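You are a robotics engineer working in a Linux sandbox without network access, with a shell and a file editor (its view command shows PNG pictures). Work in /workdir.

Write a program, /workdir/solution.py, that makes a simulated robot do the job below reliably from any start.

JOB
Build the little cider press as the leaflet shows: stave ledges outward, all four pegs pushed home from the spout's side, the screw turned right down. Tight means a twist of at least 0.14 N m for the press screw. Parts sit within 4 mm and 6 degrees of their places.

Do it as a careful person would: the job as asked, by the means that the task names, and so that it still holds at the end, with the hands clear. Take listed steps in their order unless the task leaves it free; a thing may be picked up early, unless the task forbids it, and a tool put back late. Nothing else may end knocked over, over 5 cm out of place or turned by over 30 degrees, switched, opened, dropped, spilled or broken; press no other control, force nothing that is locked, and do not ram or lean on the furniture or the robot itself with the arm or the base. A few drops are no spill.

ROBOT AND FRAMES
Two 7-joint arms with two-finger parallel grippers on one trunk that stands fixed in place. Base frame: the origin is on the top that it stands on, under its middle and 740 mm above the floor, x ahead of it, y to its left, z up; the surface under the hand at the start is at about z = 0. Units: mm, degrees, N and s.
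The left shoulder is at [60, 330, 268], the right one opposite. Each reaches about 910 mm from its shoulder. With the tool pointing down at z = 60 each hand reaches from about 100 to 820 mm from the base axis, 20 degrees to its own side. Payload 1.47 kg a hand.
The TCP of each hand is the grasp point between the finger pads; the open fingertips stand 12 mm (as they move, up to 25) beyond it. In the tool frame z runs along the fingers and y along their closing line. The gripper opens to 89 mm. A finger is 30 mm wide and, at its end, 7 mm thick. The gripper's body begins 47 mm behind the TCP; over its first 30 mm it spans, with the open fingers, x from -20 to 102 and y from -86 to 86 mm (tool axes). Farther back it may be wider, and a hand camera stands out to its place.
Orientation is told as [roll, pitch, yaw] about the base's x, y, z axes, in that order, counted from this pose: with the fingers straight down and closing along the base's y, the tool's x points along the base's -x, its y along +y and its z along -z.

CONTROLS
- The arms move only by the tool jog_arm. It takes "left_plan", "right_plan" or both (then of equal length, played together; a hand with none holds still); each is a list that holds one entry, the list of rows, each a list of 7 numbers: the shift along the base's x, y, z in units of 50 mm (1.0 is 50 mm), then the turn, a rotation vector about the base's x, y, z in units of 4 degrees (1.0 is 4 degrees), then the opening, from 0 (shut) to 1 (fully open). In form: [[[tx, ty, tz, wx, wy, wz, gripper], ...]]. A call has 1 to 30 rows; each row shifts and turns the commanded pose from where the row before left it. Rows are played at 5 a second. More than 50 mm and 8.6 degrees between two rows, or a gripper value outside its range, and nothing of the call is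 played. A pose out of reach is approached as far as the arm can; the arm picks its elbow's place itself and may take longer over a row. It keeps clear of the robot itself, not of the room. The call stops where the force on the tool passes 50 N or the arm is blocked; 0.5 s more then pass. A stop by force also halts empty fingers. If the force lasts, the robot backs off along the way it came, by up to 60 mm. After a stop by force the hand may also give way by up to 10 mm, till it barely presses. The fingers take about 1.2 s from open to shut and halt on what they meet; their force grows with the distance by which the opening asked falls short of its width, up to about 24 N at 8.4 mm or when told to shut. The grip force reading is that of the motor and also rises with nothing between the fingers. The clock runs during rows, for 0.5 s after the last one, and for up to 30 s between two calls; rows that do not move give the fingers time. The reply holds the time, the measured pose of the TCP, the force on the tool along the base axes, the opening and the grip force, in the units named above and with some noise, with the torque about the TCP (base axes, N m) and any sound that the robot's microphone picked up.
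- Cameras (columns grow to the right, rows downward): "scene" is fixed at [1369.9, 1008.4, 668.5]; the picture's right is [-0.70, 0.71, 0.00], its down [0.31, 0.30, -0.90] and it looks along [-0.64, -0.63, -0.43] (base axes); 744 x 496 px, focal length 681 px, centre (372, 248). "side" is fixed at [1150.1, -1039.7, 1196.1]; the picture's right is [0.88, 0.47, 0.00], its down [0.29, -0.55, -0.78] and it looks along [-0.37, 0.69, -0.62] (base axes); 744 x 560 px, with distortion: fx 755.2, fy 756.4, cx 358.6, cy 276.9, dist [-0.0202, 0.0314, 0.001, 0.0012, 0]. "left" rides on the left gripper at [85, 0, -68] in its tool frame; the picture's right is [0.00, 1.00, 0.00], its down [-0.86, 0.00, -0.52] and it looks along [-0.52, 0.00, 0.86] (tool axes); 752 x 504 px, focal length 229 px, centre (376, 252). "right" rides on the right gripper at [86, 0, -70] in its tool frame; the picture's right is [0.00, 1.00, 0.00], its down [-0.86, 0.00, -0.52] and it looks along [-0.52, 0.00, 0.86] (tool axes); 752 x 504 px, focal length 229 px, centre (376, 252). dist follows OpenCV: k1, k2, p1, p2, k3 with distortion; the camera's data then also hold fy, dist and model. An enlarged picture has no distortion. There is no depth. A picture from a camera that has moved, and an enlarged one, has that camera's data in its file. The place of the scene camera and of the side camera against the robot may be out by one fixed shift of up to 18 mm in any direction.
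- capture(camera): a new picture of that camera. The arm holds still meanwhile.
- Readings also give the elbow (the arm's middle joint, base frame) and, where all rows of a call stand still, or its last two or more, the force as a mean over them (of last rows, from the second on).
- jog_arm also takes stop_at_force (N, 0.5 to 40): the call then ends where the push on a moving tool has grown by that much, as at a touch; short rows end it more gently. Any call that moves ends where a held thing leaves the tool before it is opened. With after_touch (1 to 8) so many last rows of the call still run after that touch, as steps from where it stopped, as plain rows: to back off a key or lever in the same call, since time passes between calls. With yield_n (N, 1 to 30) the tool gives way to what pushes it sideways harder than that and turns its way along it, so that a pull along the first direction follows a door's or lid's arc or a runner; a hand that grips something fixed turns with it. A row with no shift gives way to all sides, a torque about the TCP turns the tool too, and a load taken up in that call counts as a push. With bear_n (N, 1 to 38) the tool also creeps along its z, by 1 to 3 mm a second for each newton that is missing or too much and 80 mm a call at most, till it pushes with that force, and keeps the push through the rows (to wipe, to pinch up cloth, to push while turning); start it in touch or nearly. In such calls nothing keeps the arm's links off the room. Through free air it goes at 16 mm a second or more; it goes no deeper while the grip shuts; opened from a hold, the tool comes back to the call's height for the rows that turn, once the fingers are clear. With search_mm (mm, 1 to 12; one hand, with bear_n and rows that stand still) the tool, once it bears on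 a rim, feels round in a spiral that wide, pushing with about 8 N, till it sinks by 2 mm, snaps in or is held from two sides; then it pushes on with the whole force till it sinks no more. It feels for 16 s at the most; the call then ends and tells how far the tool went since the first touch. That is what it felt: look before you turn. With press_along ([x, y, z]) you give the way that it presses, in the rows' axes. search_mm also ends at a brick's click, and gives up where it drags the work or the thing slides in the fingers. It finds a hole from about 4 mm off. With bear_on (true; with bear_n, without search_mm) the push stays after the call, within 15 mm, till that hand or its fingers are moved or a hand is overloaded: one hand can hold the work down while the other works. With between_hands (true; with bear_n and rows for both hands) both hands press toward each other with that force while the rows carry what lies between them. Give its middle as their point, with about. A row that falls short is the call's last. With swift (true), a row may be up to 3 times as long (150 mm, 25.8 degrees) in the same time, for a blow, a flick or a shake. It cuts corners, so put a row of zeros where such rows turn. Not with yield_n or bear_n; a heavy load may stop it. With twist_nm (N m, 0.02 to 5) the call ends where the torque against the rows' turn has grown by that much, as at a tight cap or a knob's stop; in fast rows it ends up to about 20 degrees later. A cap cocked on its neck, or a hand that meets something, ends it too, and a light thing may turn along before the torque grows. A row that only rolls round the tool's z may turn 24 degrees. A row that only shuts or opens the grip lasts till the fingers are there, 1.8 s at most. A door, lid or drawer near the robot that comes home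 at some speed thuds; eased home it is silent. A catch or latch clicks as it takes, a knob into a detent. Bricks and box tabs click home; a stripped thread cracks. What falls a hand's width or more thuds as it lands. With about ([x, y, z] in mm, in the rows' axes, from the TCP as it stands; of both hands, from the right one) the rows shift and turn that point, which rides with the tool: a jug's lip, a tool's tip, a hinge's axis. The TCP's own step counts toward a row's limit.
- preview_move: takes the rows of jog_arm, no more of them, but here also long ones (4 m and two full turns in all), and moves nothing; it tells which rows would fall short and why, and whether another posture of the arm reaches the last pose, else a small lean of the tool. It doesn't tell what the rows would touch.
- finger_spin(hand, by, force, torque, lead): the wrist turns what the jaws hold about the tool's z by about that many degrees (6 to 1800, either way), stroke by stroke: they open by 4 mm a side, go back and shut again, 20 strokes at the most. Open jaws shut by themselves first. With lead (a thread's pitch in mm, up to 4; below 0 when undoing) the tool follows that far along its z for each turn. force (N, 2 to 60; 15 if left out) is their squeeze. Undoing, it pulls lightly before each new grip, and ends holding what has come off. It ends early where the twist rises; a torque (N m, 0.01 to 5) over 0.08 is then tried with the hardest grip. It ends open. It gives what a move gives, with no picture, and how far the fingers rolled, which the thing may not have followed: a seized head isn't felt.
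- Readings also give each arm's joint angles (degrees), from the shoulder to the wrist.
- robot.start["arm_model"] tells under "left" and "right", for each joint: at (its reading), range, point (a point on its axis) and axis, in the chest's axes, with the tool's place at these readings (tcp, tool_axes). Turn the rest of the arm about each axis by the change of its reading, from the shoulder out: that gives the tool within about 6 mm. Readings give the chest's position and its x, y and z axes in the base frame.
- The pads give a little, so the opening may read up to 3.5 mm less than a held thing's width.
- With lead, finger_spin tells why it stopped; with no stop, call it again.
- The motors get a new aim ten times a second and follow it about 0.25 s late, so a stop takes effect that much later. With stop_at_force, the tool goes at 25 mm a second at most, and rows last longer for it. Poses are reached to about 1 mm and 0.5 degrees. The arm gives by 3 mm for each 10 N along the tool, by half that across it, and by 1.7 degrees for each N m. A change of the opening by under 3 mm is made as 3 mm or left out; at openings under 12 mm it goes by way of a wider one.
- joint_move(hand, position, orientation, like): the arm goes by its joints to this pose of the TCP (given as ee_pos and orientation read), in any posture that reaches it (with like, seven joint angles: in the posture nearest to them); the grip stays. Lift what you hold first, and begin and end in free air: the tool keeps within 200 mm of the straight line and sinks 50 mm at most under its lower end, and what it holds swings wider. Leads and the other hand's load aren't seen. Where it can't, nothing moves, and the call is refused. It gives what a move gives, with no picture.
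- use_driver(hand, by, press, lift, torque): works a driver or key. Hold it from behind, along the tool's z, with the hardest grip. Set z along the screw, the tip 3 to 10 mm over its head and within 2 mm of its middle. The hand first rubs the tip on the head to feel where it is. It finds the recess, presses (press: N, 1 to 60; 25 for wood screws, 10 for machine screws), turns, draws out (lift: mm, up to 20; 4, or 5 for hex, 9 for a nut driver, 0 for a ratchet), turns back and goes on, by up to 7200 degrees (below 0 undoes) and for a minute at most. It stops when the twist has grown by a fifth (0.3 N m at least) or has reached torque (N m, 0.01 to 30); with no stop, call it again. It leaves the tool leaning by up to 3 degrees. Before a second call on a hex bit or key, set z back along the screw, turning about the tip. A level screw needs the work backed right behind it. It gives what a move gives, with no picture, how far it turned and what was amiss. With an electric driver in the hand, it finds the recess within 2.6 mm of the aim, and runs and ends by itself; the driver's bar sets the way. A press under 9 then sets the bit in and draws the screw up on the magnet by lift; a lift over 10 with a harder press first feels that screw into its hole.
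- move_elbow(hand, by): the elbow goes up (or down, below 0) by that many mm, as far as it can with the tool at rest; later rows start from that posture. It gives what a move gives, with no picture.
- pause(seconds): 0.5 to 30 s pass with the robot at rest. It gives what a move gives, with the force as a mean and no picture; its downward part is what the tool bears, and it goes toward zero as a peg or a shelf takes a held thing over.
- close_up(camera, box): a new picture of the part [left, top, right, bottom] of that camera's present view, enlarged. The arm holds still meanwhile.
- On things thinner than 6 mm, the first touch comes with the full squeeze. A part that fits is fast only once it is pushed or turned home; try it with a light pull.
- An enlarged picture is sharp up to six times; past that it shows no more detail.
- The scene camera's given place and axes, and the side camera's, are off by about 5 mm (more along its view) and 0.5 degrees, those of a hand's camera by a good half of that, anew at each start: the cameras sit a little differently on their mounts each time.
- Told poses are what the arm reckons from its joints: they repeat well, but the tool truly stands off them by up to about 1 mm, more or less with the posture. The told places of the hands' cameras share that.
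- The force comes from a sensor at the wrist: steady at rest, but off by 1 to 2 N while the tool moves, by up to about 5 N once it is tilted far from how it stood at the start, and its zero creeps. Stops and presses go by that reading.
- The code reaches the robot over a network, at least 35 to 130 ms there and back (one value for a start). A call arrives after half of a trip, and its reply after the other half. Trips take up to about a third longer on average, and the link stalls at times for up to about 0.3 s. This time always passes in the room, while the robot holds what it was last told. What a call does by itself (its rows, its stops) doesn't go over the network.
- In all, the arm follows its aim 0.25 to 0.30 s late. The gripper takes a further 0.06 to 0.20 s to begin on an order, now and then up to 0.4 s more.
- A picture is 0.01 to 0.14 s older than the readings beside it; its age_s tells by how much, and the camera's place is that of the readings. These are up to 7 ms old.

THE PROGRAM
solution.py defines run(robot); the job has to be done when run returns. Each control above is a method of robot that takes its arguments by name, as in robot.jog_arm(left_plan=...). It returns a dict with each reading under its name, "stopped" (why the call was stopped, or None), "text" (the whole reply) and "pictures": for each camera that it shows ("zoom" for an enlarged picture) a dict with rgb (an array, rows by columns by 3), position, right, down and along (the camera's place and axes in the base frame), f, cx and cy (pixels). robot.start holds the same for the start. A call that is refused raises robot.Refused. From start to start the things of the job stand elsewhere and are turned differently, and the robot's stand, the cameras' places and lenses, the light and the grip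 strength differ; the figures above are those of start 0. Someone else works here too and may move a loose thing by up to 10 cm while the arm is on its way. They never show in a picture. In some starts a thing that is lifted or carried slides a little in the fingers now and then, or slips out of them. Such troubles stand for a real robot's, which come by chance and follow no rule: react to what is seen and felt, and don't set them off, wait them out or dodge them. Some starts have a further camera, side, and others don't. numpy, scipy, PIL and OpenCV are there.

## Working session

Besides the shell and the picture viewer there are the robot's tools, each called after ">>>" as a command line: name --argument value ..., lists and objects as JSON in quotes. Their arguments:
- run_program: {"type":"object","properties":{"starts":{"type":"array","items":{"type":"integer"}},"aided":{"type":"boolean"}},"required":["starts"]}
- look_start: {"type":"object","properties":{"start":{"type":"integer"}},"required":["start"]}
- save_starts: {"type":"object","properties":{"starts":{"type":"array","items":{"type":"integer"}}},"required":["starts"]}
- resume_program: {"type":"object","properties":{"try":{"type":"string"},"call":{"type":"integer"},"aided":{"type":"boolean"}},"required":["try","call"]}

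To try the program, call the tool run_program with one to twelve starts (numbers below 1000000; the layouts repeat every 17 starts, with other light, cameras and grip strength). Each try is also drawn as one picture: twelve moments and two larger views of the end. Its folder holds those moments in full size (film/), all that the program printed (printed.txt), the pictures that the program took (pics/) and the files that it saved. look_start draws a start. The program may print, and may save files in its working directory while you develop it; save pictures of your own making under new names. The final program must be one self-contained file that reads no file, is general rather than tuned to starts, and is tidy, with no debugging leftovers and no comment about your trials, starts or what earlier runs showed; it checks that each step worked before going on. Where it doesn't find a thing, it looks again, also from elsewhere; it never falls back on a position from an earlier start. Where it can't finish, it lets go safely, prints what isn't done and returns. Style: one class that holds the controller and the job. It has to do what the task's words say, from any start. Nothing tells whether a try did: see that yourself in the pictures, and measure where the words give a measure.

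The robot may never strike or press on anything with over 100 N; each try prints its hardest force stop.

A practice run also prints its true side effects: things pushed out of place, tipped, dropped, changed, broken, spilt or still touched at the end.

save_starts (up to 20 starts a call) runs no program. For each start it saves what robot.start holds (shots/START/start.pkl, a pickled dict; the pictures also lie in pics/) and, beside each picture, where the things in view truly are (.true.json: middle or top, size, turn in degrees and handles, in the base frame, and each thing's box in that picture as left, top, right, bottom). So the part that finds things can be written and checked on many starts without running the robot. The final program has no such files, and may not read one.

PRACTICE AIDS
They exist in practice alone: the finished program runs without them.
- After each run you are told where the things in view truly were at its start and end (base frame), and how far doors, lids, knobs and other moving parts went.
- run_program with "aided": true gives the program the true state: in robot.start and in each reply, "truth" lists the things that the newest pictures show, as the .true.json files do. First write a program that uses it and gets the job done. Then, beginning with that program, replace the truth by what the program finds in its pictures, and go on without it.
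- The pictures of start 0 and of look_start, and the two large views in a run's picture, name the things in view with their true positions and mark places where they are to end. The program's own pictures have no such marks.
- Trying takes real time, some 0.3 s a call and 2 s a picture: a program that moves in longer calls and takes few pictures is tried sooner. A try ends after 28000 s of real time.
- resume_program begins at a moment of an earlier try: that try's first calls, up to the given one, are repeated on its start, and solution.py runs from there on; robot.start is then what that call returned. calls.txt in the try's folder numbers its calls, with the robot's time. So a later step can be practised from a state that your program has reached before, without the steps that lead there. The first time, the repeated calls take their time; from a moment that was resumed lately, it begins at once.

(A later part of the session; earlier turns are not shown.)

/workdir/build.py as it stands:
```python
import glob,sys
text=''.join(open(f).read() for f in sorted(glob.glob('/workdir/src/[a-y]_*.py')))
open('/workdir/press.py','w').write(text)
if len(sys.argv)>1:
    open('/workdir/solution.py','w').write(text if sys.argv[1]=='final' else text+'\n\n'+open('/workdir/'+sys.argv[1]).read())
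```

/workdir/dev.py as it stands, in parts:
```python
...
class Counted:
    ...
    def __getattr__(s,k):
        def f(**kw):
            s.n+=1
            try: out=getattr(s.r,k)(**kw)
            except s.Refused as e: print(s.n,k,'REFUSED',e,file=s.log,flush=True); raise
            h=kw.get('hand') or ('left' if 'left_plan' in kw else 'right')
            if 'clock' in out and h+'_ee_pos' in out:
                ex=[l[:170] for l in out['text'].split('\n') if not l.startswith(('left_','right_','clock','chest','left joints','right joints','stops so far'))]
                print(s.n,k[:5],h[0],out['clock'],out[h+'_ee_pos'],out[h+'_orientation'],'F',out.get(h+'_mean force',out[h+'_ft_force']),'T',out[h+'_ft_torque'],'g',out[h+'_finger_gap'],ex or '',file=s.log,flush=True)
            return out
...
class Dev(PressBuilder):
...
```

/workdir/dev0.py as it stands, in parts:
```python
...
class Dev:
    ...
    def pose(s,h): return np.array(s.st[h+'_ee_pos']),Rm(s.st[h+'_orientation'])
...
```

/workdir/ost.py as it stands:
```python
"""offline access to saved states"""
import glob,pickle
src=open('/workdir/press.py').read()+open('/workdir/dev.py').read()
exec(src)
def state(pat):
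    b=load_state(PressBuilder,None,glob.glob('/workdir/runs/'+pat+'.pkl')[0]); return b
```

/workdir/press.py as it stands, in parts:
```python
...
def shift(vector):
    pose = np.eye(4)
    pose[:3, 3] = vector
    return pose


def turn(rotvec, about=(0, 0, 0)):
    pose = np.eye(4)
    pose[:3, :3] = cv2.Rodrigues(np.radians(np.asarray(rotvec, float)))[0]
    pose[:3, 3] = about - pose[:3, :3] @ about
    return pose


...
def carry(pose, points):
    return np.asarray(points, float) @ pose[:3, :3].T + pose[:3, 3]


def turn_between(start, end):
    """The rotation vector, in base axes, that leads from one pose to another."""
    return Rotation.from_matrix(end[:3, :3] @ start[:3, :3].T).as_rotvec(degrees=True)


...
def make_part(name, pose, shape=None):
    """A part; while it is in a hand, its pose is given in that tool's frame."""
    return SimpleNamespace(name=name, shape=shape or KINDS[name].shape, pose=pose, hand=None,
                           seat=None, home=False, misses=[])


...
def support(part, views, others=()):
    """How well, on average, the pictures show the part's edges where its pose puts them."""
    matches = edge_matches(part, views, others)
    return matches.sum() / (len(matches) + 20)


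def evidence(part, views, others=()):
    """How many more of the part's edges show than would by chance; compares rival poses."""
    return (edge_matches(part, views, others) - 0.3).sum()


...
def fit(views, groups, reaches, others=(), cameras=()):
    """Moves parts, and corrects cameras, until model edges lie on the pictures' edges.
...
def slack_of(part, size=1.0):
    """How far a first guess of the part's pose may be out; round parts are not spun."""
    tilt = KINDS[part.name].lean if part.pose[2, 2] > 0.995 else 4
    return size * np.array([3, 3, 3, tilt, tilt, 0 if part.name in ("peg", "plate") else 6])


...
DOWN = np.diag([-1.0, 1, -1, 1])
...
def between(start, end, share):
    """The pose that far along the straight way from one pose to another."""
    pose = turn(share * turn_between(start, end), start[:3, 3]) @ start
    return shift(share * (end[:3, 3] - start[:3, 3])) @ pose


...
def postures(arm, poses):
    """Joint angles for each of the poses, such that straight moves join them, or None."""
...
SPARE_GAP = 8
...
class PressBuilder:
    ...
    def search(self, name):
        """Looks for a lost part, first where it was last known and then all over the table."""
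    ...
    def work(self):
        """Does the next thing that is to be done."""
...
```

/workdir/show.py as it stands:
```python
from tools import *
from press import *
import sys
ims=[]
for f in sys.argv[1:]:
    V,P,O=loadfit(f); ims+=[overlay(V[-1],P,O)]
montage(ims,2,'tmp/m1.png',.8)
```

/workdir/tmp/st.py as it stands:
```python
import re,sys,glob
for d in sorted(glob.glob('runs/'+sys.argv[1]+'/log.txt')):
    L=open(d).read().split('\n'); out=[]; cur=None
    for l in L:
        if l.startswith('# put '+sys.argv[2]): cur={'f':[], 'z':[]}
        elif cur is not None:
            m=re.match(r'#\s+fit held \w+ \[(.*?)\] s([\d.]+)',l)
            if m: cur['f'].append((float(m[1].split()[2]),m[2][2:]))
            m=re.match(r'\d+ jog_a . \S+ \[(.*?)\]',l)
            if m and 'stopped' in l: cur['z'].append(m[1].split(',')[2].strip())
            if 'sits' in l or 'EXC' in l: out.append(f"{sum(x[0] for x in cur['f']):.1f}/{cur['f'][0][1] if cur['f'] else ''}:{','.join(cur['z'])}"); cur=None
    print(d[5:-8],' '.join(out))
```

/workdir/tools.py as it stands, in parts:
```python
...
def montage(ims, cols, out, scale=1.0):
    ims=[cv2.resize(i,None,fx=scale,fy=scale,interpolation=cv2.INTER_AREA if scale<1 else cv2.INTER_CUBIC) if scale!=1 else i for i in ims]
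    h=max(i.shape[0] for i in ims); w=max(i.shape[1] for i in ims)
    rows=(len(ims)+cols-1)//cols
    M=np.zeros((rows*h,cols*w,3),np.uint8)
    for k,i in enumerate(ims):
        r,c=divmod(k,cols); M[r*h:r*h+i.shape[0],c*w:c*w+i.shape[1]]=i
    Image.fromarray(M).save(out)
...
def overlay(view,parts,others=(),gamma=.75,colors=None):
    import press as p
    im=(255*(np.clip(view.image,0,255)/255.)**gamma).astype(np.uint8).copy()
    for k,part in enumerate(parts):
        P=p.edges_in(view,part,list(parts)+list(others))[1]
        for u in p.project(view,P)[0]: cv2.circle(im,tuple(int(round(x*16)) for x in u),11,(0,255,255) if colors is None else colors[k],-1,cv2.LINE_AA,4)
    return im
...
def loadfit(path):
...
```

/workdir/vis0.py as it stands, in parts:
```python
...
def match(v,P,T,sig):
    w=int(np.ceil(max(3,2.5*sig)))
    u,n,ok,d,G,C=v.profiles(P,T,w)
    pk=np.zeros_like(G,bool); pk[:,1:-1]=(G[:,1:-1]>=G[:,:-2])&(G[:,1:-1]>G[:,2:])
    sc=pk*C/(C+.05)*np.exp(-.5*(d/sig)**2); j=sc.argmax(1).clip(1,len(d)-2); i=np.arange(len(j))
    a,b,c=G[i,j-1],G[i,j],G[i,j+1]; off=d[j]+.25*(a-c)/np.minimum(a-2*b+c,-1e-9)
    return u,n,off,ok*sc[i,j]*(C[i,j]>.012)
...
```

```bash
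cd /workdir
grep -h -e '# *scene' -e 'fit scene' runs/027*/log.txt | cut -c1-90 | paste - - | sed 's/\[0. 0. 0. 0. 0. 0.\]//;s/  */ /g' | cut -c1-130; ./p tmp/st.py '027*' stave | cut -c1-250
```

```text
# fit scene bed [ 0. 0. 0. 0. -0. 0.] s0.77	# scene [-12.78 -2.79 -9.39 -0.46 0.6 0.27]
# fit scene bed [-0. 0. 0. 0. 0. -0.] s0.74	# scene [-0.25 -3.73 3.28 -0.21 0.03 0.31]
# fit scene bed [ 0. -0. 0. -0. 0. -0.] s0.77	# scene [-7.06 -2.5 14.83 -0.75 -0.21 0.23]
# fit scene bed [-0. 0. 0. 0. -0. -0.] s0.76	# scene [15.5 3.97 -3.47 0.22 0.49 0.34]
# fit scene bed [ 0. 0. -0. -0. 0. -0.] s0.80	# scene [ 6.89 -2.13 10.05 -0.02 0.13 0.06]
# fit scene bed [ 0. -0. 0. -0. -0. 0.] s0.76	# scene [ -6.23 5.56 -21.31 0.22 0.15 0.18]
# fit scene bed [ 0. 0. 0. -0. 0. -0.] s0.80	# scene [ 0.07 8.48 -2.12 0.08 0.35 0.15]
# fit scene bed [ 0. 0. 0. -0. 0. 0.] s0.75	# scene [11.68 -1.94 -4.6 0.22 0.2 -0.06]
# fit scene bed [-0. 0. 0. 0. 0. -0.] s0.76	# scene [-3.1 -0.34 10.56 0.28 0.18 0.27]
# fit scene bed [ 0. 0. -0. 0. 0. 0.] s0.79	# scene [12.67 -2.31 5.01 -0.32 0.66 -0.31]
027_start11 -0.8/69:146.2 -0.5/56:146.1 -0.9/66:159.7,159.5,145.7 -0.8/58:146.2 -1.0/58:146.1 -2.4/53:147.4 -0.8/51:146.2 -0.2/48:145.5 2.2/52:160.2,159.6,157.7,159.6,157.8,159.8,159.5 -0.2/57:92.1 0.0/53:146.2 -10.5/48:159.0
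027_start12 -2.4/70:147.9 -0.5/67:145.5 -1.5/69:145.6 -0.2/65:145.6 -1.0/64:145.5 -1.1/62:146.5 -1.7/64:146.4 -3.5/67:160.1,159.8,160.7,147.1 -0.0/62:157.9,145.5 -2.7/63:154.8
027_start13 
027_start15 -0.7/72:145.8 0.1/63:145.9 -0.2/67:145.6 -2.0/68:147.1 -0.5/63:145.9 -3.2/67:147.4 -0.5/68:145.5 -1.1/65:146.5 -1.0/67:145.7 -8.2/65:159.8
027_start16 0.6/69:145.2 -0.6/66:146.1 -0.3/68:145.9 -8.3/60: -0.5/63:145.4 -3.7/54: -0.6/69:145.5 -2.1/59:146.8 -0.3/44:145.7 -0.8/68:145.5
027_start3 -0.7/67:145.7 -8.2/72:158.4,158.5 -0.2/61:157.5,145.5 -0.8/61:157.5,145.4 0.1/65:157.3,159.4,145.3 -2.3/67:146.3 -0.7/68:158.2,159.6,145.8 -1.1/67:145.5 -0.9/63:145.8 -0.3/66:145.2
027_start4 0.2/66:145.0 -0.2/65:145.8 -0.2/68:145.6 -4.4/68:159.9,159.9 0.1/63:145.4 -0.8/61:146.5 0.8/67:145.6 -3.0/67:161.5,161.4,147.4 0.1/69:145.6 -0.9/65:146.1
027_start6 0.3/66:145.6 -4.8/70:150.0 -1.0/69:146.1 -1.8/66:147.0 -1.2/64:158.6,158.2,146.3 -2.7/63:147.8 -0.6/67:157.9,145.7 0.2/68:145.0 -0.7/66:157.4,145.6 -0.8/61:146.0
027_start8 0.1/61:145.4 -1.0/66:145.9 -1.2/66:145.9 -0.9/62:157.3,145.5 -0.6/62:145.5 -0.8/62:145.6 -0.4/71:145.7 -0.5/68:145.8 -1.1/69:145.8 -0.4/65:146.6
027_start9 -0.7/65:145.6 0.0/65:145.4 -0.3/65:145.7 -0.1/52:158.8,158.9,158.8,158.8,159.0,158.6,159.0 -0.1/68:91.1 0.4/56:158.7,158.6,158.7,158.6,158.9,157.5,158.8 0.3/59:158.8,158.8,159.0,145.1 0.1/62:145.5 -0.2/65:145.6 -1.6/68:159.1,146.6 -0.9/63:
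```

```bash
cd /workdir && grep -n 'fit held stave' runs/027_start11/log.txt | tail -3 | cut -c1-200; grep 'fit held stave' runs/027_start15/log.txt | tail -2 | cut -c1-200;  grep 'fit held stave' runs/027_start16/log.txt | sed -n '7,8p' | cut -c1-200; ls runs/027_start11 | grep held | sed -n '28,40p' | tr '\n' ' '; ls runs/027_start15 | grep held | tail -3 | tr '\n' ' '; ls runs/027_start16 | grep held | sed -n '7,8p'; sed -n '/def overlay/,/^def /p' tools.py
```

```text
353:#  fit held stave [-0.35  0.07  0.31 -0.02  0.14 -0.04] s0.56/0.50 bed [-0.01  0.04  0.09 -0.   -0.01  0.03] s0.73/0.78 cam [-0.57 -0.06]
374:#  fit held stave [ 0.59 -0.74  0.03 -0.02 -0.24  0.03] s0.48/0.64 bed [-0.13 -0.4   0.43 -0.01  0.02  0.05] s0.69/0.76 cam [-0.31 -0.39]
376:#  fit held stave [  0.55 -12.89 -10.57 -10.15  -0.28  -0.01] s0.43/0.45 bed [ 0.    0.09  0.15 -0.    0.01  0.05] s0.53/0.78 cam [-0.36 -0.55]
#  fit held stave [ 0.   -0.46 -0.28  0.    0.14 -0.03] s0.65/0.60 bed [-0.13 -0.3   0.63 -0.   -0.   -0.01] s0.71/0.74 cam [-0.22 -0.08]
#  fit held stave [-0.05  1.83 -7.96  0.91  0.06 -0.05] s0.64/0.46 bed [ 0.03  0.07  0.06 -0.    0.    0.04] s0.69/0.76 cam [-0.25 -0.16]
#  fit held stave [-0.16 -2.2   0.11 -0.45  0.3   0.2 ] s0.60/0.62 bed [-0.37  0.36  0.37 -0.    0.    0.01] s0.70/0.81 cam [-0.39 -0.62]
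#  fit held stave [ 0.12  0.64 -8.42  0.02 -0.06  0.01] s0.57/0.68 bed [ 0.1  -0.08  0.05 -0.    0.   -0.03] s0.72/0.81 cam [-0.33 -0.61]
fit0342_held.pkl fit0362_held.pkl fit0365_held.pkl fit0385_held.pkl fit0388_held.pkl fit0418_held.pkl fit0421_held.pkl fit0441_held.pkl fit0444_held.pkl fit0471_held.pkl fit0474_held.pkl fit0479_held.pkl fit0484_held.pkl fit0285_held.pkl fit0305_held.pkl fit0308_held.pkl fit0166_held.pkl
fit0169_held.pkl
def overlay(view,parts,others=(),gamma=.75,colors=None):
    import press as p
    im=(255*(np.clip(view.image,0,255)/255.)**gamma).astype(np.uint8).copy()
    for k,part in enumerate(parts):
        P=p.edges_in(view,part,list(parts)+list(others))[1]
        for u in p.project(view,P)[0]: cv2.circle(im,tuple(int(round(x*16)) for x in u),11,(0,255,255) if colors is None else colors[k],-1,cv2.LINE_AA,4)
    return im
def heat(z): return np.ascontiguousarray(cv2.applyColorMap(np.clip((z+15)*255/140,0,255).astype(np.uint8),cv2.COLORMAP_TURBO)[...,::-1])
```

```bash
cd /workdir && cat > show2.py <<'EOF'
from tools import *
from press import *
import sys
ims=[]
for f in sys.argv[1:]:
    V,P,O=loadfit(f); ims+=[cv2.resize(overlay(v,P,O),(752,504)) for v in V[-2:]]
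montage(ims,2,'tmp/m1.png',.85)
EOF
./p show2.py '027_start11/fit0388*' '027_start15/fit0308*'
```

```text
(no output)
```

View /workdir/tmp/m1.png

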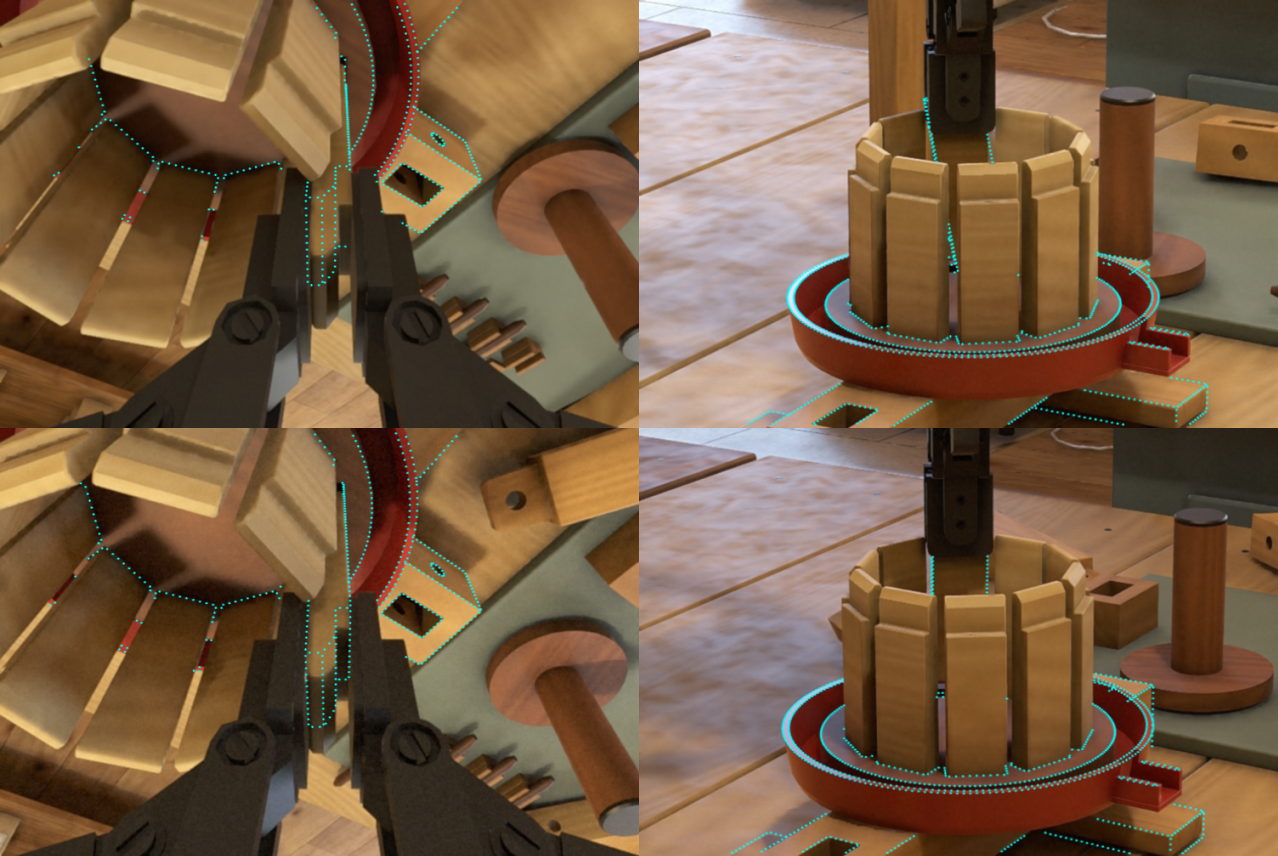

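```bash
cd /workdir && ./lg 027_start9 152 180 220 | grep -v '^#state' | tail -32 | cut -c1-200; ls runs/027_start9 | grep held | sed -n '7,10p'
```

```text
152 joint r 251.2 [617.8,-216.6,177.0] [0.3,0.1,-83.3] F [0.3,-0.8,-0.6] T [0.15,0.04,0.01] g 19.8 
153 r 252.4 [618.0,-216.5,176.7] [0.3,0.0,-83.4] F [-0.06,-0.8,-0.58] T [0.16,-0.03,0.01] g 19.8 
155 r 254.4 [608.7,-142.0,151.5] [0.3,0.0,-83.3] F [-0.13,-0.6,-0.59] T [0.13,-0.03,0.01] g 19.8 
# fit inspect stave [-0.76 -0.21 -0.12 0.01 0.1 -1.67] s0.70
157 r 255.9 [608.8,-142.1,146.5] [0.3,0.0,-84.9] F [-0.06,-0.81,-0.55] T [0.13,-0.06,0.0] g 19.8 
158 r 258.9 [608.9,-142.4,101.1] [0.3,0.0,-84.9] F [0.01,-0.72,-0.49] T [0.1,0.0,0.01] g 19.8 
159 r 260.6 [609.0,-142.4,101.2] [0.3,0.0,-84.9] F [0.12,-0.74,-0.36] T [0.12,-0.01,0.0] g 11.2 
160 r 263.8 [609.2,-142.5,146.1] [0.1,-0.3,-84.9] F [-0.09,-0.74,-0.78] T [0.12,-0.02,0.0] g 10.9 
# put stave right cost 1.0 [4]
161 r 266.1 [608.4,-142.4,270.1] [0.0,-0.3,-84.8] F [-0.45,-0.79,-0.25] T [0.13,-0.02,0.01] g 10.9 
162 joint r 270.1 [455.8,156.8,269.8] [0.0,0.0,144.3] F [0.1,-0.7,-0.7] T [0.12,0.01,0.02] g 10.9 
163 r 271.4 [455.2,155.8,250.6] [0.0,0.0,144.3] F [0.03,-0.6,-1.03] T [0.13,-0.05,0.0] g 10.9 
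# fit held stave [-0.37 1.95 0.43 1.3 0.2 -0.1 ] s0.52/0.65 bed [ 0.39 0.3 0.07 0. -0.01 -0.04] s0.81/0.80 cam [-0.04 0. ]
167 r 276.9 [455.5,156.0,164.6] [-0.1,-1.0,144.3] F [-0.2,-0.67,-0.83] T [0.14,-0.02,0.0] g 10.9 
# fit held stave [ 0.19 1.31 -0.39 0.91 0.11 -0.03] s0.58/0.67 bed [ 0.02 -0.06 -0.04 -0.01 -0. -0.04] s0.78/0.83 cam [-0. 0.09]
170 r 278.9 [456.1,156.7,164.8] [0.3,-2.3,144.3] F [-0.12,-1.26,-0.48] T [0.09,-0.05,-0.01] g 10.9 
171 r 280.3 [456.2,156.7,162.3] [0.3,-2.3,144.3] F [-0.06,-1.13,-0.53] T [0.07,-0.04,0.01] g 10.9 
172 r 282.6 [456.1,156.6,158.8] [0.3,-2.4,144.3] F [-0.2,-0.8,-0.3] T [0.15,-0.03,0.0] g 10.9 ["row 8: F
173 r 284.2 [455.8,156.1,164.1] [0.3,-2.4,144.3] F [-0.1,-0.63,-0.9] T [0.11,0.0,0.0] g 10.9 
# fit held stave [0.16 0.51 0.08 0.1 0. 0.05] s0.61/0.67 bed [-0.01 -0. 0.11 -0. -0.01 -0. ] s0.78/0.83 cam [-0.02 0. ]
176 r 286.1 [456.4,156.7,163.1] [0.3,-2.3,144.3] F [0.02,-0.79,-0.91] T [0.08,-0.02,0.02] g 10.9 
177 r 288.4 [456.1,156.8,158.9] [0.3,-2.3,144.3] F [0.1,-0.9,0.3] T [0.11,-0.05,0.01] g 10.9 ["row 8: F
178 r 290.1 [455.5,157.1,165.1] [0.3,-2.3,144.3] F [0.08,-1.32,-0.83] T [0.09,-0.04,-0.01] g 10.9 
# fit held stave [ 0.12 0.31 -0.29 0.25 -0.06 0.06] s0.62/0.68 bed [-0.01 0.01 0.04 -0. -0.01 -0. ] s0.79/0.83 cam [-0.04 -0.03]
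fit0166_held.pkl
fit0169_held.pkl
fit0175_held.pkl
fit0180_held.pkl
```

```bash
cd /workdir && ./p show2.py '027_start9/fit0166*' '027_start9/fit0180*'
```

```text
(no output)
```

View /workdir/tmp/m1.png

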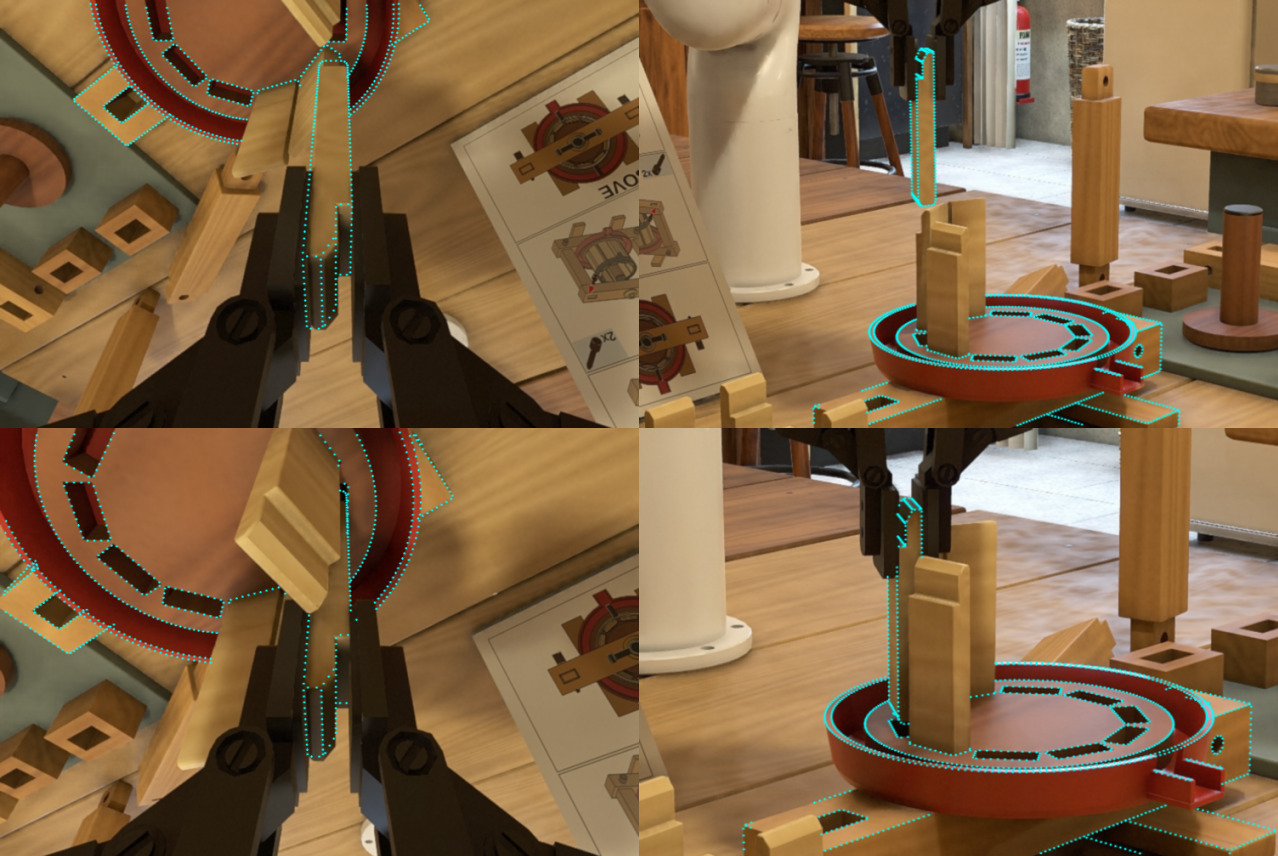

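```bash
cd /workdir && cat > tmp/hs.py <<'EOF'
from tools import *
from press import *
import sys,time,re,glob,pickle,os
np.set_printoptions(precision=2,suppress=True,linewidth=200)
def cases():
    out=[]
    for d in sorted(glob.glob('runs/027*')):
        files=sorted(glob.glob(d+'/fit*_held.pkl')); k=0; cur=None; prev=''
        for l in open(d+'/log.txt'):
            if l.startswith('# put stave'): cur={'z':[], 'f':None,'ok':'([' not in l and 'aside' not in prev}
            if 'fit held' in l:
                if cur is not None and cur['f'] is None: cur['f']=files[k]
                k+=1
            m=re.match(r'\d+ jog_a . \S+ \[(.*?)\]',l)
            if cur is not None and m and 'stopped' in l: cur['z'].append(float(m[1].split(',')[2]))
            if cur is not None and ('sits' in l or 'EXC' in l):
                if cur['ok'] and cur['z']: z=cur['z'][-1]; out.append((cur['f'],z-145.5 if z<156 else z-159,len(cur['z'])))
                cur=None
            prev=l
    return out
if __name__=='__main__':
  R=[]
  for f,true,n in cases():
    V,P,O=loadfit(f[5:]); V=V[-2:]; part=P[0]; a=part.before; O=O+P[1:]
    if abs(a[1,3])+abs(a[0,3])>.01: continue
    tool=V[0].tools[part.hand]; S=np.array(eval(sys.argv[1])); rows=[]
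    for s in (0,3,6,9,12):
        r=make_part(part.name,shift(s*tool[2,:3]*[-1,0,-1])@a); r.hand=part.hand
        fit(V,[([r],S)],(2,1.5,1,.7,.5,.4),O); e=evidence(r,V,O); su=support(r,V,O)
        p1=r.pose.copy(); fit(V[:1],[([r],S*[1,1,0,1,1,1])],(.7,.5,.4,.3),O)
        rows.append((e,su,*(p1[:3,3]-a[:3,3]),*(r.pose[:3,3]-a[:3,3])))
    R.append((f,true,n,np.array(rows)))
  pickle.dump(R,open('tmp/hs.pkl','wb'))
  E=[]
  for f,true,n,rows in R:
    b=rows[:,0].argmax(); E.append(np.r_[rows[b,4]-true,rows[b,2:4],rows[b,5:7]])
    if abs(E[-1][0])>1.5 or true>2.5: print(f[8:-9],round(true,1),n,rows[:,0].round(),rows[:,4].round(1),rows[b,1].round(2))
  E=np.array(E); print(len(E),'mean',E.mean(0),'std',E.std(0),'max',abs(E).max(0))
EOF
./p tmp/hs.py '[.35,.2,1,.3,.3,.3]'
```

```text
_start11/fit0226 1.9 1 [100.  98.  78.  70.  60.] [ 0.2  2.8  6.   9.  13. ] 0.54
_start12/fit0342 9.3 1 [113. 123. 108. 106.  96.] [ 0.2  2.7  5.4  9.2 12. ] 0.65
_start3/fit0119 -0.5 2 [118. 120. 102.  97.  99.] [-0.1  2.5  5.9  9.  11.8] 0.66
_start3/fit0239 0.8 1 [112. 124.  93.  90.  99.] [ 1.5  2.4  6.   9.2 11.7] 0.66
_start6/fit0119 4.5 1 [ 89. 113. 121.  98.  92.] [ 0.4  3.3  4.9  8.9 11.5] 0.65
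_start9/fit0472 15.9 1 [76. 78. 62. 61. 57.] [ 0.7  2.   6.2  8.7 12.4] 0.5
92 mean [-0.08 -0.17 -0.03 -0.22  0.01] std [1.7  0.45 0.31 0.44 0.36] max [13.87  1.29  0.87  1.38  0.76]
```

```bash
cd /workdir && for k in stave hoop plate upright peg beam screw; do echo -n "$k: "; cat runs/02[67]*/log.txt | grep "fit sits $k" | sed 's/.* s0\.//' | sort -n | awk '{a[NR]=$1} END{for(i=1;i<=8&&i<=NR;i++)printf a[i]" "; print "med",a[int(NR/2)+1],"n",NR}'; done;  for k in stave hoop plate upright peg beam screw; do echo -n "insp $k: "; cat runs/02[67]*/log.txt | grep "fit inspect $k" | sed 's/.* s0\.//' | sort -n | awk '{a[NR]=$1} END{for(i=1;i<=8&&i<=NR;i++)printf a[i]" "; print "med",a[int(NR/2)+1],"n",NR}'; done; for k in stave hoop plate upright peg beam screw; do echo -n "found $k: "; cat runs/02[67]*/log.txt | grep "found $k" | sed 's/.* 0\.//' | sed 's/^\(.\)$/\10/' | sort -n | awk '{a[NR]=$1} END{for(i=1;i<=8&&i<=NR;i++)printf a[i]" "; print "med",a[int(NR/2)+1],"n",NR}'; done
```

```text
stave: 38 43 44 45 46 49 49 50 med 64 n 135
hoop: 45 50 51 52 52 58 59 60 med 59 n 12
plate: 53 54 54 56 59 59 65 65 med 65 n 12
upright: 52 54 56 58 61 62 62 63 med 64 n 20
peg: 30 31 31 35 35 37 38 39 med 45 n 64
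beam: 53 57 65 65 68 68 69 71 med 68 n 8
screw: 36 37 37 38 38 38 39 40 med 68 n 104
insp stave: 35 43 46 48 50 60 60 60 med 67 n 139
insp hoop: 29 49 60 62 63 65 66 67 med 67 n 15
insp plate: 66 66 67 67 70 70 71 71 med 71 n 12
insp upright: 62 62 62 63 64 65 65 65 med 72 n 83
insp peg: 32 64 66 68 69 69 69 69 med 72 n 40
insp beam: 29 69 74 75 75 76 77 77 med 76 n 10
insp screw: 67 71 72 72 74 74 76 76 med 74 n 9
found stave: 39 46 46 47 48 48 48 49 med 54 n 140
found hoop: 51 53 53 55 55 56 56 57 med 57 n 14
found plate: 52 54 55 55 55 55 56 56 med 56 n 14
found upright: 36 50 51 53 53 53 54 54 med 57 n 28
found peg: 50 51 51 53 53 53 54 54 med 57 n 56
found beam: 64 64 65 66 66 67 68 68 med 68 n 14
found screw: 46 47 50 52 53 53 53 55 med 55 n 14
```

```bash
cd /workdir && cat > tmp/low.py <<'EOF'
import glob,sys,re
kind,tag,thr=sys.argv[2],sys.argv[3],float(sys.argv[4])
for d in sorted(glob.glob('runs/'+sys.argv[1])):
    files=sorted(glob.glob(d+f'/fit*_{tag}.pkl')); L=[l for l in open(d+'/log.txt') if f'fit {tag}' in l]
    for f,l in zip(files,L):
        s=float(re.search(r' s(0\.\d+)',l)[1])
        if f'{tag} {kind}' in l and s<thr: print(f[5:-4],s,end='; ')
EOF
./p tmp/low.py '02[67]*' peg sits .36; echo; ./p tmp/low.py '02[67]*' screw sits .38; echo;  ./p tmp/low.py '02[67]*' stave inspect .55; echo; ./p tmp/low.py '02[67]*' hoop inspect .55
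```

```text
026_start0/fit0460_sits 0.3; 026_start0/fit0552_sits 0.31; 026_start0/fit0581_sits 0.31; 026_start2/fit0471_sits 0.35; 027_start16/fit0555_sits 0.35; 
027_start11/fit0762_sits 0.37; 027_start11/fit0798_sits 0.36; 027_start11/fit0807_sits 0.37; 
027_start12/fit0289_inspect 0.5; 027_start12/fit0294_inspect 0.46; 027_start12/fit0322_inspect 0.48; 027_start15/fit0319_inspect 0.43; 027_start15/fit0337_inspect 0.35; 
027_start12/fit0355_inspect 0.29; 027_start12/fit0374_inspect 0.49; 
```

```bash
cd /workdir && sed -i "s/montage(ims,2,'tmp\/m1.png',.8)/montage(ims,3 if len(ims)>4 else 2,'tmp\/m1.png',.58 if len(ims)>4 else .7)/" show.py && ./p show.py '026_start0/fit0460*' '026_start0/fit0552*' '027_start11/fit0798*' '027_start12/fit0294*' '027_start12/fit0322*' '027_start12/fit0374*'
```

```text
(no output)
```

View /workdir/tmp/m1.png

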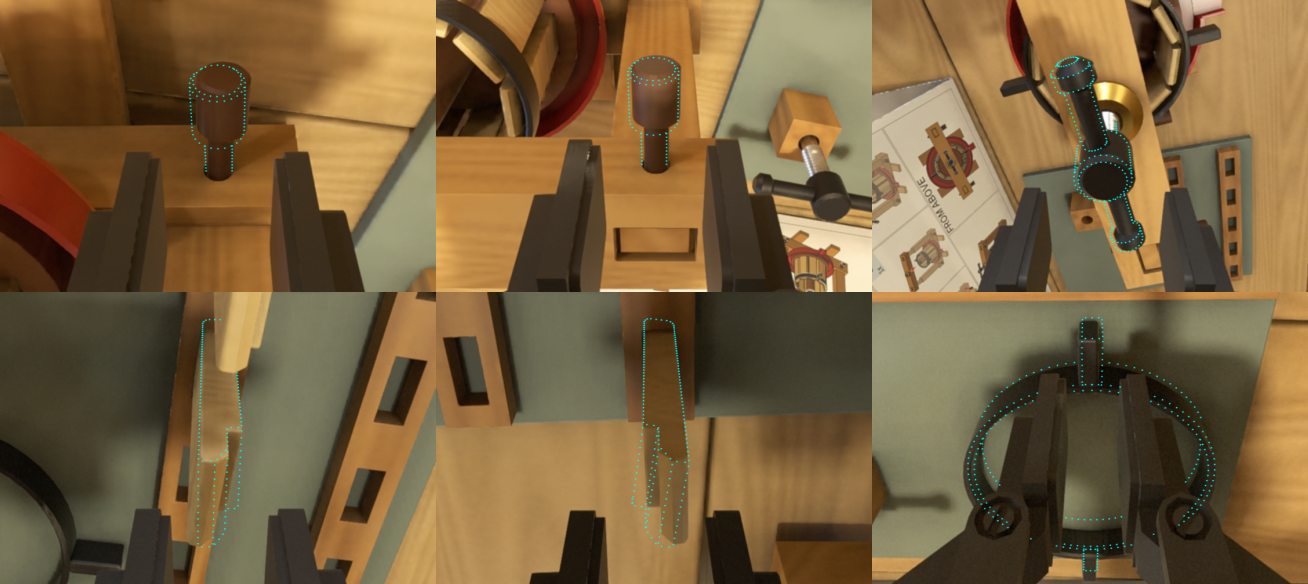

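```bash
cd /workdir && grep -e 'found stave' -e 'found hoop' runs/027_start12/log.txt | sed 's/np.float64//' | cut -c1-90; ./lg 027_start12 258 385 150 | grep -e '^#.*inspect' -e EXC -e survey | head -40
```

```text
#   found stave ([530.7, -243.5, 9.6], [-2.8, -0.1, -0.0]) 0.58
#   found stave ([536.4, -142.9, 10.8], [-3.0, 0.1, 0.2]) 0.55
#   found stave ([612.6, -48.9, 17.5], [-2.9, 0.1, 0.3]) 0.51
#   found stave ([603.2, -248.6, 10.8], [-3.7, -0.2, -0.0]) 0.55
#   found stave ([541.4, -43.6, 11.5], [0.6, 0.0, -0.0]) 0.47
#   found stave ([611.6, -97.6, 10.1], [-5.7, 0.3, 0.1]) 0.5
#   found stave ([533.9, -193.5, 9.0], [-3.1, -0.2, 0.1]) 0.53
#   found stave ([540.2, -93.3, 7.4], [-5.1, -0.2, 0.0]) 0.46
#   found stave ([605.7, -198.0, 9.2], [-3.7, 0.3, -0.0]) 0.48
#   found stave ([609.1, -147.8, 10.8], [-3.0, -0.1, -0.1]) 0.5
#   found hoop ([424.9, -192.2, 9.0], [86.4, 0.3, 0.4]) 0.53
# inspect stave ([540.2,-93.3,7.4],[-5.1,-0.2,0.0]) left grip ([0.0,0.0,91.0],[90.0,0.0,180.0]) 11
# fit inspect stave [-0.17 -0.23 2.58 0.01 0.03 10.59] s0.50
# inspect stave ([540.0,-93.5,10.0],[5.5,-0.2,-0.0]) left grip ([0.0,0.0,91.0],[90.0,0.0,180.0]) 11
# fit inspect stave [-0.45 0.04 0.84 -0.01 -0.02 -1.15] s0.46
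# inspect stave ([541.4,-43.6,11.5],[0.6,0.0,-0.0]) left grip ([0.0,0.0,91.0],[-90.0,0.0,180.0]) 11
# fit inspect stave [-1.32 -0.93 0.46 -0.01 0.01 -7.17] s0.48
# EXC the fingers did not close on the stave
# inspect stave ([540.1,-44.5,12.0],[-6.6,0.0,-0.0]) left grip ([0.0,0.0,99.0],[-90.0,0.0,180.0]) 11
# fit inspect stave [-0.79 0.58 -0.49 -0. 0.04 6.89] s0.62
# inspect hoop ([424.9,-192.2,9.0],[86.4,0.3,0.4]) left grip ([0.0,77.0,26.9],[90.0,0.0,180.0]) 8
# fit inspect hoop [-1.15 -0.78 -0.27 0.21 0.08 19.32] s0.29
# EXC the hoop is not where it was
# survey_again [ 426. -193. 17.] new [('hoop',([436.8,-201.7,3.2],[-88.7,0.6,1.6]),(0.44)),('screw',([432.0,-68.3,113.0],[91.7,1.3,0.4]),(0.55))] miss
# inspect hoop ([436.8,-201.7,3.2],[-88.7,0.6,1.6]) right grip ([0.0,77.0,26.9],[90.0,0.0,180.0]) 8
# fit inspect hoop [-0.29 0.44 2.57 0.03 0.02 -0.04] s0.49
# EXC the fingers did not close on the hoop
# inspect hoop ([437.1,-201.4,5.8],[-88.8,0.6,1.6]) right grip ([0.0,-77.0,29.9],[90.0,0.0,180.0]) 8
# fit inspect hoop [-0.6 0.07 3.39 -1.45 -0.95 0.39] s0.60
```

```bash
cd /workdir && cat > tmp/ins.py <<'EOF'
from tools import *
from press import *
import sys,time
np.set_printoptions(precision=1,suppress=True,linewidth=200)
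def eul(T): return np.r_[T[:3,3],Rotation.from_matrix(T[:3,:3]).as_euler('ZYX',degrees=True)]
for f in sys.argv[1:]:
    V,P,O=loadfit(f); part=P[0]; a=part.before; R=[]; t=time.time()
    for dz in (0,-4,4,8):
        for yaw in (0,-7,7):
            r=make_part(part.name,shift(dz*Z)@turn(yaw*Z,carry(a,part.shape.middle))@a)
            fit(V,[([r],slack_of(r))],(3,2,1.5,1,.7,.5,.4),O); R.append((round(evidence(r,V,O)),round(support(r,V,O),2),dz,yaw,eul(r.pose)))
    print(f,round(time.time()-t,1),R[0],'best',max(R,key=lambda x:x[0]))
EOF
./p tmp/ins.py '027_start12/fit0289*' '027_start12/fit0294*' '027_start12/fit0322*' '027_start12/fit0374*' | sed 's/np.float64//g;s/array//g'
```

```text
027_start12/fit0289* 0.6 (49, (0.49), 0, 0, ([539.8, -93.5,   9.7,   4.9,  -0.2,  -0. ])) best (84, (0.67), 4, 0, ([538. , -94. ,  10.6,  -3. ,  -0.1,  -0. ]))
027_start12/fit0294* 0.6 (42, (0.46), 0, 0, ([539.5, -93.5,  10.8,   4.4,  -0.2,  -0. ])) best (81, (0.61), 0, -7, ([538. , -94.2,  10.7,  -3. ,  -0.1,  -0. ]))
027_start12/fit0322* 0.7 (55, (0.48), 0, 0, ([540.1, -44.5,  11.9,  -6.6,   0. ,  -0. ])) best (55, (0.48), 0, 0, ([540.1, -44.5,  11.9,  -6.6,   0. ,  -0. ]))
027_start12/fit0374* 0.9 (113, (0.48), 0, 0, ([ 437.1, -201.5,    5.4,  -88.8,    0.5,    1.7])) best (194, (0.61), 4, 0, ([ 437.7, -200.8,   10. ,  -88.6,   -0.4,    0.9]))
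```

```bash
cd /workdir && ./lg 027_start4 357 420 190 | grep -v -e '^#state' | awk '/^#/||/joint/||/REFUSED/' | head -32 | cut -c1-200; echo; ./lg 027_start13 82 96 190 | grep -v '^#state' | head -24
```

```text
# fit sits hoop [ 0.5 -0.49 -1.26 -0.21 0.3 -179.74] s0.51
# sits True off [ 0. 0. 0. -0. -0. -0.]
# aside upright
# EXC the upright cannot be gripped
# inspect plate ([468.9,455.6,10.8],[65.8,0.0,-0.0]) left grip ([0.0,0.0,98.8],[90.0,0.0,180.0]) 30
359 joint l 606.8 [536.8,425.5,184.3] [0.0,0.1,-24.2] F [0.2,-0.9,1.0] T [0.14,0.03,0.01] g 17.7 
# fit inspect plate [-0.02 0.44 0.03 0.05 -0.08 -0. ] s0.67
# put plate left cost 0.0 [11]
369 joint l 628.4 [451.7,199.0,271.6] [0.0,-0.1,24.8] F [-0.1,-0.8,-0.8] T [0.14,-0.02,0.01] g 28.9 
# fit held plate [ 0.38 -0.82 0.01 -0.23 -0.09 0.01] s0.67/0.61 bed [ 0.01 -0.08 -0.05 0.01 -0. 0.01] s0.71/0.72 cam [ 0.23 -0.61]
# fit held plate [-0. 0.08 -0.29 0.17 0.04 0.01] s0.67/0.60 bed [-0.15 -0.03 -0.07 0.01 -0. -0. ] s0.70/0.73 cam [ 0.13 -0.47]
# fit sits plate [ -0.01 -0.41 -0.12 0.02 0.02 -30.03] s0.67
# sits True off [0. 0. 0. 0. 0. 0.]
383 joint l 648.2 [384.2,525.7,313.6] [0.0,12.1,-180.0] F [-0.3,-1.3,0.1] T [0.19,-0.03,0.04] g 38.5 
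# survey_again [454. 525. 45.] new [('upright',([377.1,464.9,68.5],[-53.8,13.1,-103.6]),(0.72))] missing {} 13
# inspect upright ([377.1,464.9,68.5],[-53.8,13.1,-103.6]) left grip ([0.0,-11.9,104.2],[90.0,-75.0,180.0]) 36
394 joint l 665.7 [449.1,492.5,155.1] [-14.9,-27.9,-136.6] F [0.8,-0.6,0.9] T [0.11,0.01,-0.06] g 38.5 
# fit inspect upright [ 0.58 0.43 0.29 0.48 -0.16 -0.79] s0.68
# put upright left cost 7.2 [12]
404 joint_move REFUSED it found no way there; nothing moved
# EXC it found no way there; nothing moved
# put upright left cost 1.2 [12]
405 joint_move REFUSED it found no way there; nothing moved
# EXC it found no way there; nothing moved
# put upright left cost 1.2 [12]
406 joint_move REFUSED it found no way there; nothing moved
# EXC it found no way there; nothing moved
# put upright left cost 1.2 [12]
407 joint_move REFUSED it found no way there; nothing moved
# EXC it found no way there; nothing moved
# put upright left cost 1.2 [12]
408 joint_move REFUSED it found no way there; nothing moved

83 joint r 135.1 [398.7,182.9,157.3] [14.8,6.1,-84.4] F [-0.1,-0.5,0.4] T [0.06,0.03,0.02] g 88.7 
84 r 137.2 [398.9,182.3,157.6] [14.8,6.2,-84.4] F [-0.09,-0.15,0.36] T [-0.02,0.03,0.0] g 44.3 
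86 r 139.2 [397.6,259.7,141.7] [14.8,6.2,-84.4] F [0.12,0.1,0.32] T [-0.01,0.03,0.0] g 44.3 
# fit inspect upright [ 0.62 0.8 -0.78 0. -0.15 -0.35] s0.72
88 r 140.9 [399.3,261.4,137.5] [14.8,6.2,-84.4] F [0.17,-0.02,0.49] T [-0.04,0.06,0.0] g 44.3 
89 r 144.0 [410.4,267.8,94.6] [14.8,6.2,-84.4] F [-0.22,-0.07,0.51] T [-0.04,0.0,-0.01] g 44.3 
90 r 145.7 [410.1,268.1,94.8] [14.8,6.2,-84.8] F [-0.44,0.02,0.42] T [0.02,0.02,0.02] g 36.0 
91 r 149.1 [409.8,267.3,139.0] [14.8,6.1,-84.9] F [0.04,-0.06,-0.87] T [-0.08,0.05,-0.01] g 36.0 
# put upright right cost 12.9 ([291.4,291.4,14.7],[-45.0,0.0,90.0])
92 r 151.5 [410.2,267.4,270.2] [14.5,6.3,-84.9] F [-0.21,-0.53,-0.5] T [-0.05,0.06,0.01] g 36.0 
93 joint_move REFUSED it found no way there; nothing moved
# EXC it found no way there; nothing moved
# aside upright
# put upright right cost 7.9 ([291.4,291.4,14.7],[-45.0,0.0,90.0])
94 joint_move REFUSED it found no way there; nothing moved
# EXC it found no way there; nothing moved
# aside upright
# put upright right cost 7.9 ([291.4,291.4,14.7],[-45.0,0.0,90.0])
95 joint_move REFUSED it found no way there; nothing moved
# EXC it found no way there; nothing moved
# aside upright
# put upright right cost 7.9 ([291.4,291.4,14.7],[-45.0,0.0,90.0])
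96 joint_move REFUSED it found no way there; nothing moved
# EXC it found no way there; nothing moved
```

```bash
cd /workdir && ls runs/027_start4 | grep state | tr '\n' ' '; ls runs/027_start13 | grep state | tr '\n' ' '; sed -n '403,405p' runs/027_start4/calls.txt | cut -c1-400; sed -n '93,94p' runs/027_start13/calls.txt | cut -c1-400; ./p - <<'EOF'
from ost import *
for st in ('027_start4/state404','027_start13/state93'):
    b=state(st); print({k:v for k,v in b.reading.items() if 'joint' in k or 'ee_pos' in k or 'elbow' in k})
    a=b.arms['left']; print(a.limits, a.points[0])
EOF
```

```text
state106.pkl state129.pkl state152.pkl state186.pkl state209.pkl state232.pkl state256.pkl state289.pkl state312.pkl state335.pkl state358.pkl state382.pkl state393.pkl state404.pkl state405.pkl state406.pkl state407.pkl state408.pkl state409.pkl state410.pkl state411.pkl state412.pkl state418.pkl state83.pkl state100.pkl state101.pkl state108.pkl state82.pkl state93.pkl state94.pkl state95.pkl state96.pkl state97.pkl state98.pkl state99.pkl 403 682.0 s jog_arm
404 708.5 s jog_arm
405 709.9 s jog_arm
93 180.9 s jog_arm
94 182.6 s jog_arm
{'left_ee_pos': [458.7, 528.9, 300.5], 'left_joint angles': [-21.0, 20.9, -3.5, 77.3, -4.2, 112.0, 14.5], 'left_elbow': [202.0, 388.0, 522.8], 'right_ee_pos': [350.2, -480.2, 359.9], 'right_joint angles': [-26.1, -28.9, -1.0, 122.4, -0.4, 86.5, 2.9], 'right_elbow': [-25.9, -289.1, 549.8], "left joints allow a turn about the tool's z of": [200.0, -170.0]}
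[[-166. -107. -166.   36. -166.  -86. -166.]
 [ 166.  109.  166.  172.  166.  169.  166.]] [ 59.7 329.9 267.9]
{'left_ee_pos': [329.9, 520.1, 379.6], 'left_joint angles': [-35.2, -27.5, 0.1, 118.0, -0.1, 89.5, -14.9], 'left_elbow': [-13.0, 278.9, 551.9], 'right_ee_pos': [410.2, 267.4, 270.2], 'right_joint angles': [60.2, 35.1, 3.4, 65.3, -11.8, 66.9, -28.1], 'right_elbow': [162.1, -145.0, 476.9], "right joints allow a turn about the tool's z of": [220.0, -150.0]}
[[-166. -107. -166.   36. -166.  -86. -166.]
 [ 166.  109.  166.  172.  166.  169.  166.]] [ 59.87 330.02 268.  ]
```

```bash
cd /workdir && sed -i "s/except s.Refused as e: print(s.n,k,'REFUSED',e,file=s.log,flush=True); raise/except s.Refused as e: s.n-=1; print(s.n,k,'REFUSED',e,{a:np.round(v,1).tolist() for a,v in kw.items() if a in('position','orientation','like')},file=s.log,flush=True); raise/" dev.py && cat > tmp/fk.py <<'EOF'
from ost import *
import sys
class Stop(Exception): pass
class Fake:
    Refused=ValueError
    def __getattr__(s,k):
        def f(**kw):
            print(k,{a:np.round(v,1).tolist() if a!='hand' else v for a,v in kw.items() if 'plan' not in a}); raise Stop
        return f
for st in sys.argv[1:]:
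    b=state(st); b.robot=Fake()
    try: b.work()
    except Stop: pass
    except RuntimeError as e: print('ERR',e)
EOF
./p tmp/fk.py 027_start4/state404 027_start13/state93 027_start6/state406
```

```text
joint_move {'hand': 'left', 'position': [429.0, 82.0, 300.0], 'like': [72.2, -0.5, -5.3, 151.5, 72.1, -63.4, -28.5], 'orientation': [-0.2, 75.0, 174.6]}
joint_move {'hand': 'right', 'position': [179.6, 179.6, 270.0], 'like': [81.7, -6.4, 0.1, 126.2, -28.4, 39.0, 55.8], 'orientation': [0.0, 30.0, -135.0]}
ERR no free way for the left arm
```

```bash
cd /workdir && cat > devx.py <<'EOF'
def pv(b,arm,pose):
    way,ang=pose[:3,3]-arm.aim[:3,3],turn_between(arm.aim,pose)
    r=b.robot.r.preview_move(**{arm.hand+'_plan':[[np.r_[way/50,ang/4,0].tolist()]]})
    print('PV',eul(pose@DOWN),[k for k in r if k not in('text','pictures','stopped')],r['text'][:420])
def jm(b,arm,pose,like=None):
    try:
        kw={} if like is None else {'like':list(like)}
        b.reading=b.robot.joint_move(hand=arm.hand,position=pose[:3,3].tolist(),orientation=Rotation.from_matrix((pose@DOWN)[:3,:3]).as_euler('xyz',degrees=True).tolist(),**kw)
        arm.aim=pose; print('JM ok',pose[:3,3],b.reading[arm.hand+'_joint angles']); return True
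    except b.robot.Refused as e: print('JM refused',pose[:3,3],e)
def P(p,o):
    T=shift(p); T[:3,:3]=Rotation.from_euler('xyz',o,degrees=True).as_matrix(); return T@DOWN
def build(b):
    arm=b.arms['left']; T=P([429,82,300],[-.2,75,174.6])
    pv(b,arm,T)
    for d in (30,60,120): pv(b,arm,shift(d*X)@T)
    start=arm.aim; now=b.reading['left_joint angles']
    mid=between(start,T,.5)
    a=postures(arm,[mid]); print(a)
    if jm(b,arm,mid,a[0]): jm(b,arm,T,postures(arm,[T])[0]) or jm(b,arm,T)
Dev.build=build
EOF
echo '{"state":"/workdir/runs/027_start4/state404.pkl"}' > cfg.json; ./p build.py dev.py
```

```text
(no output)
```

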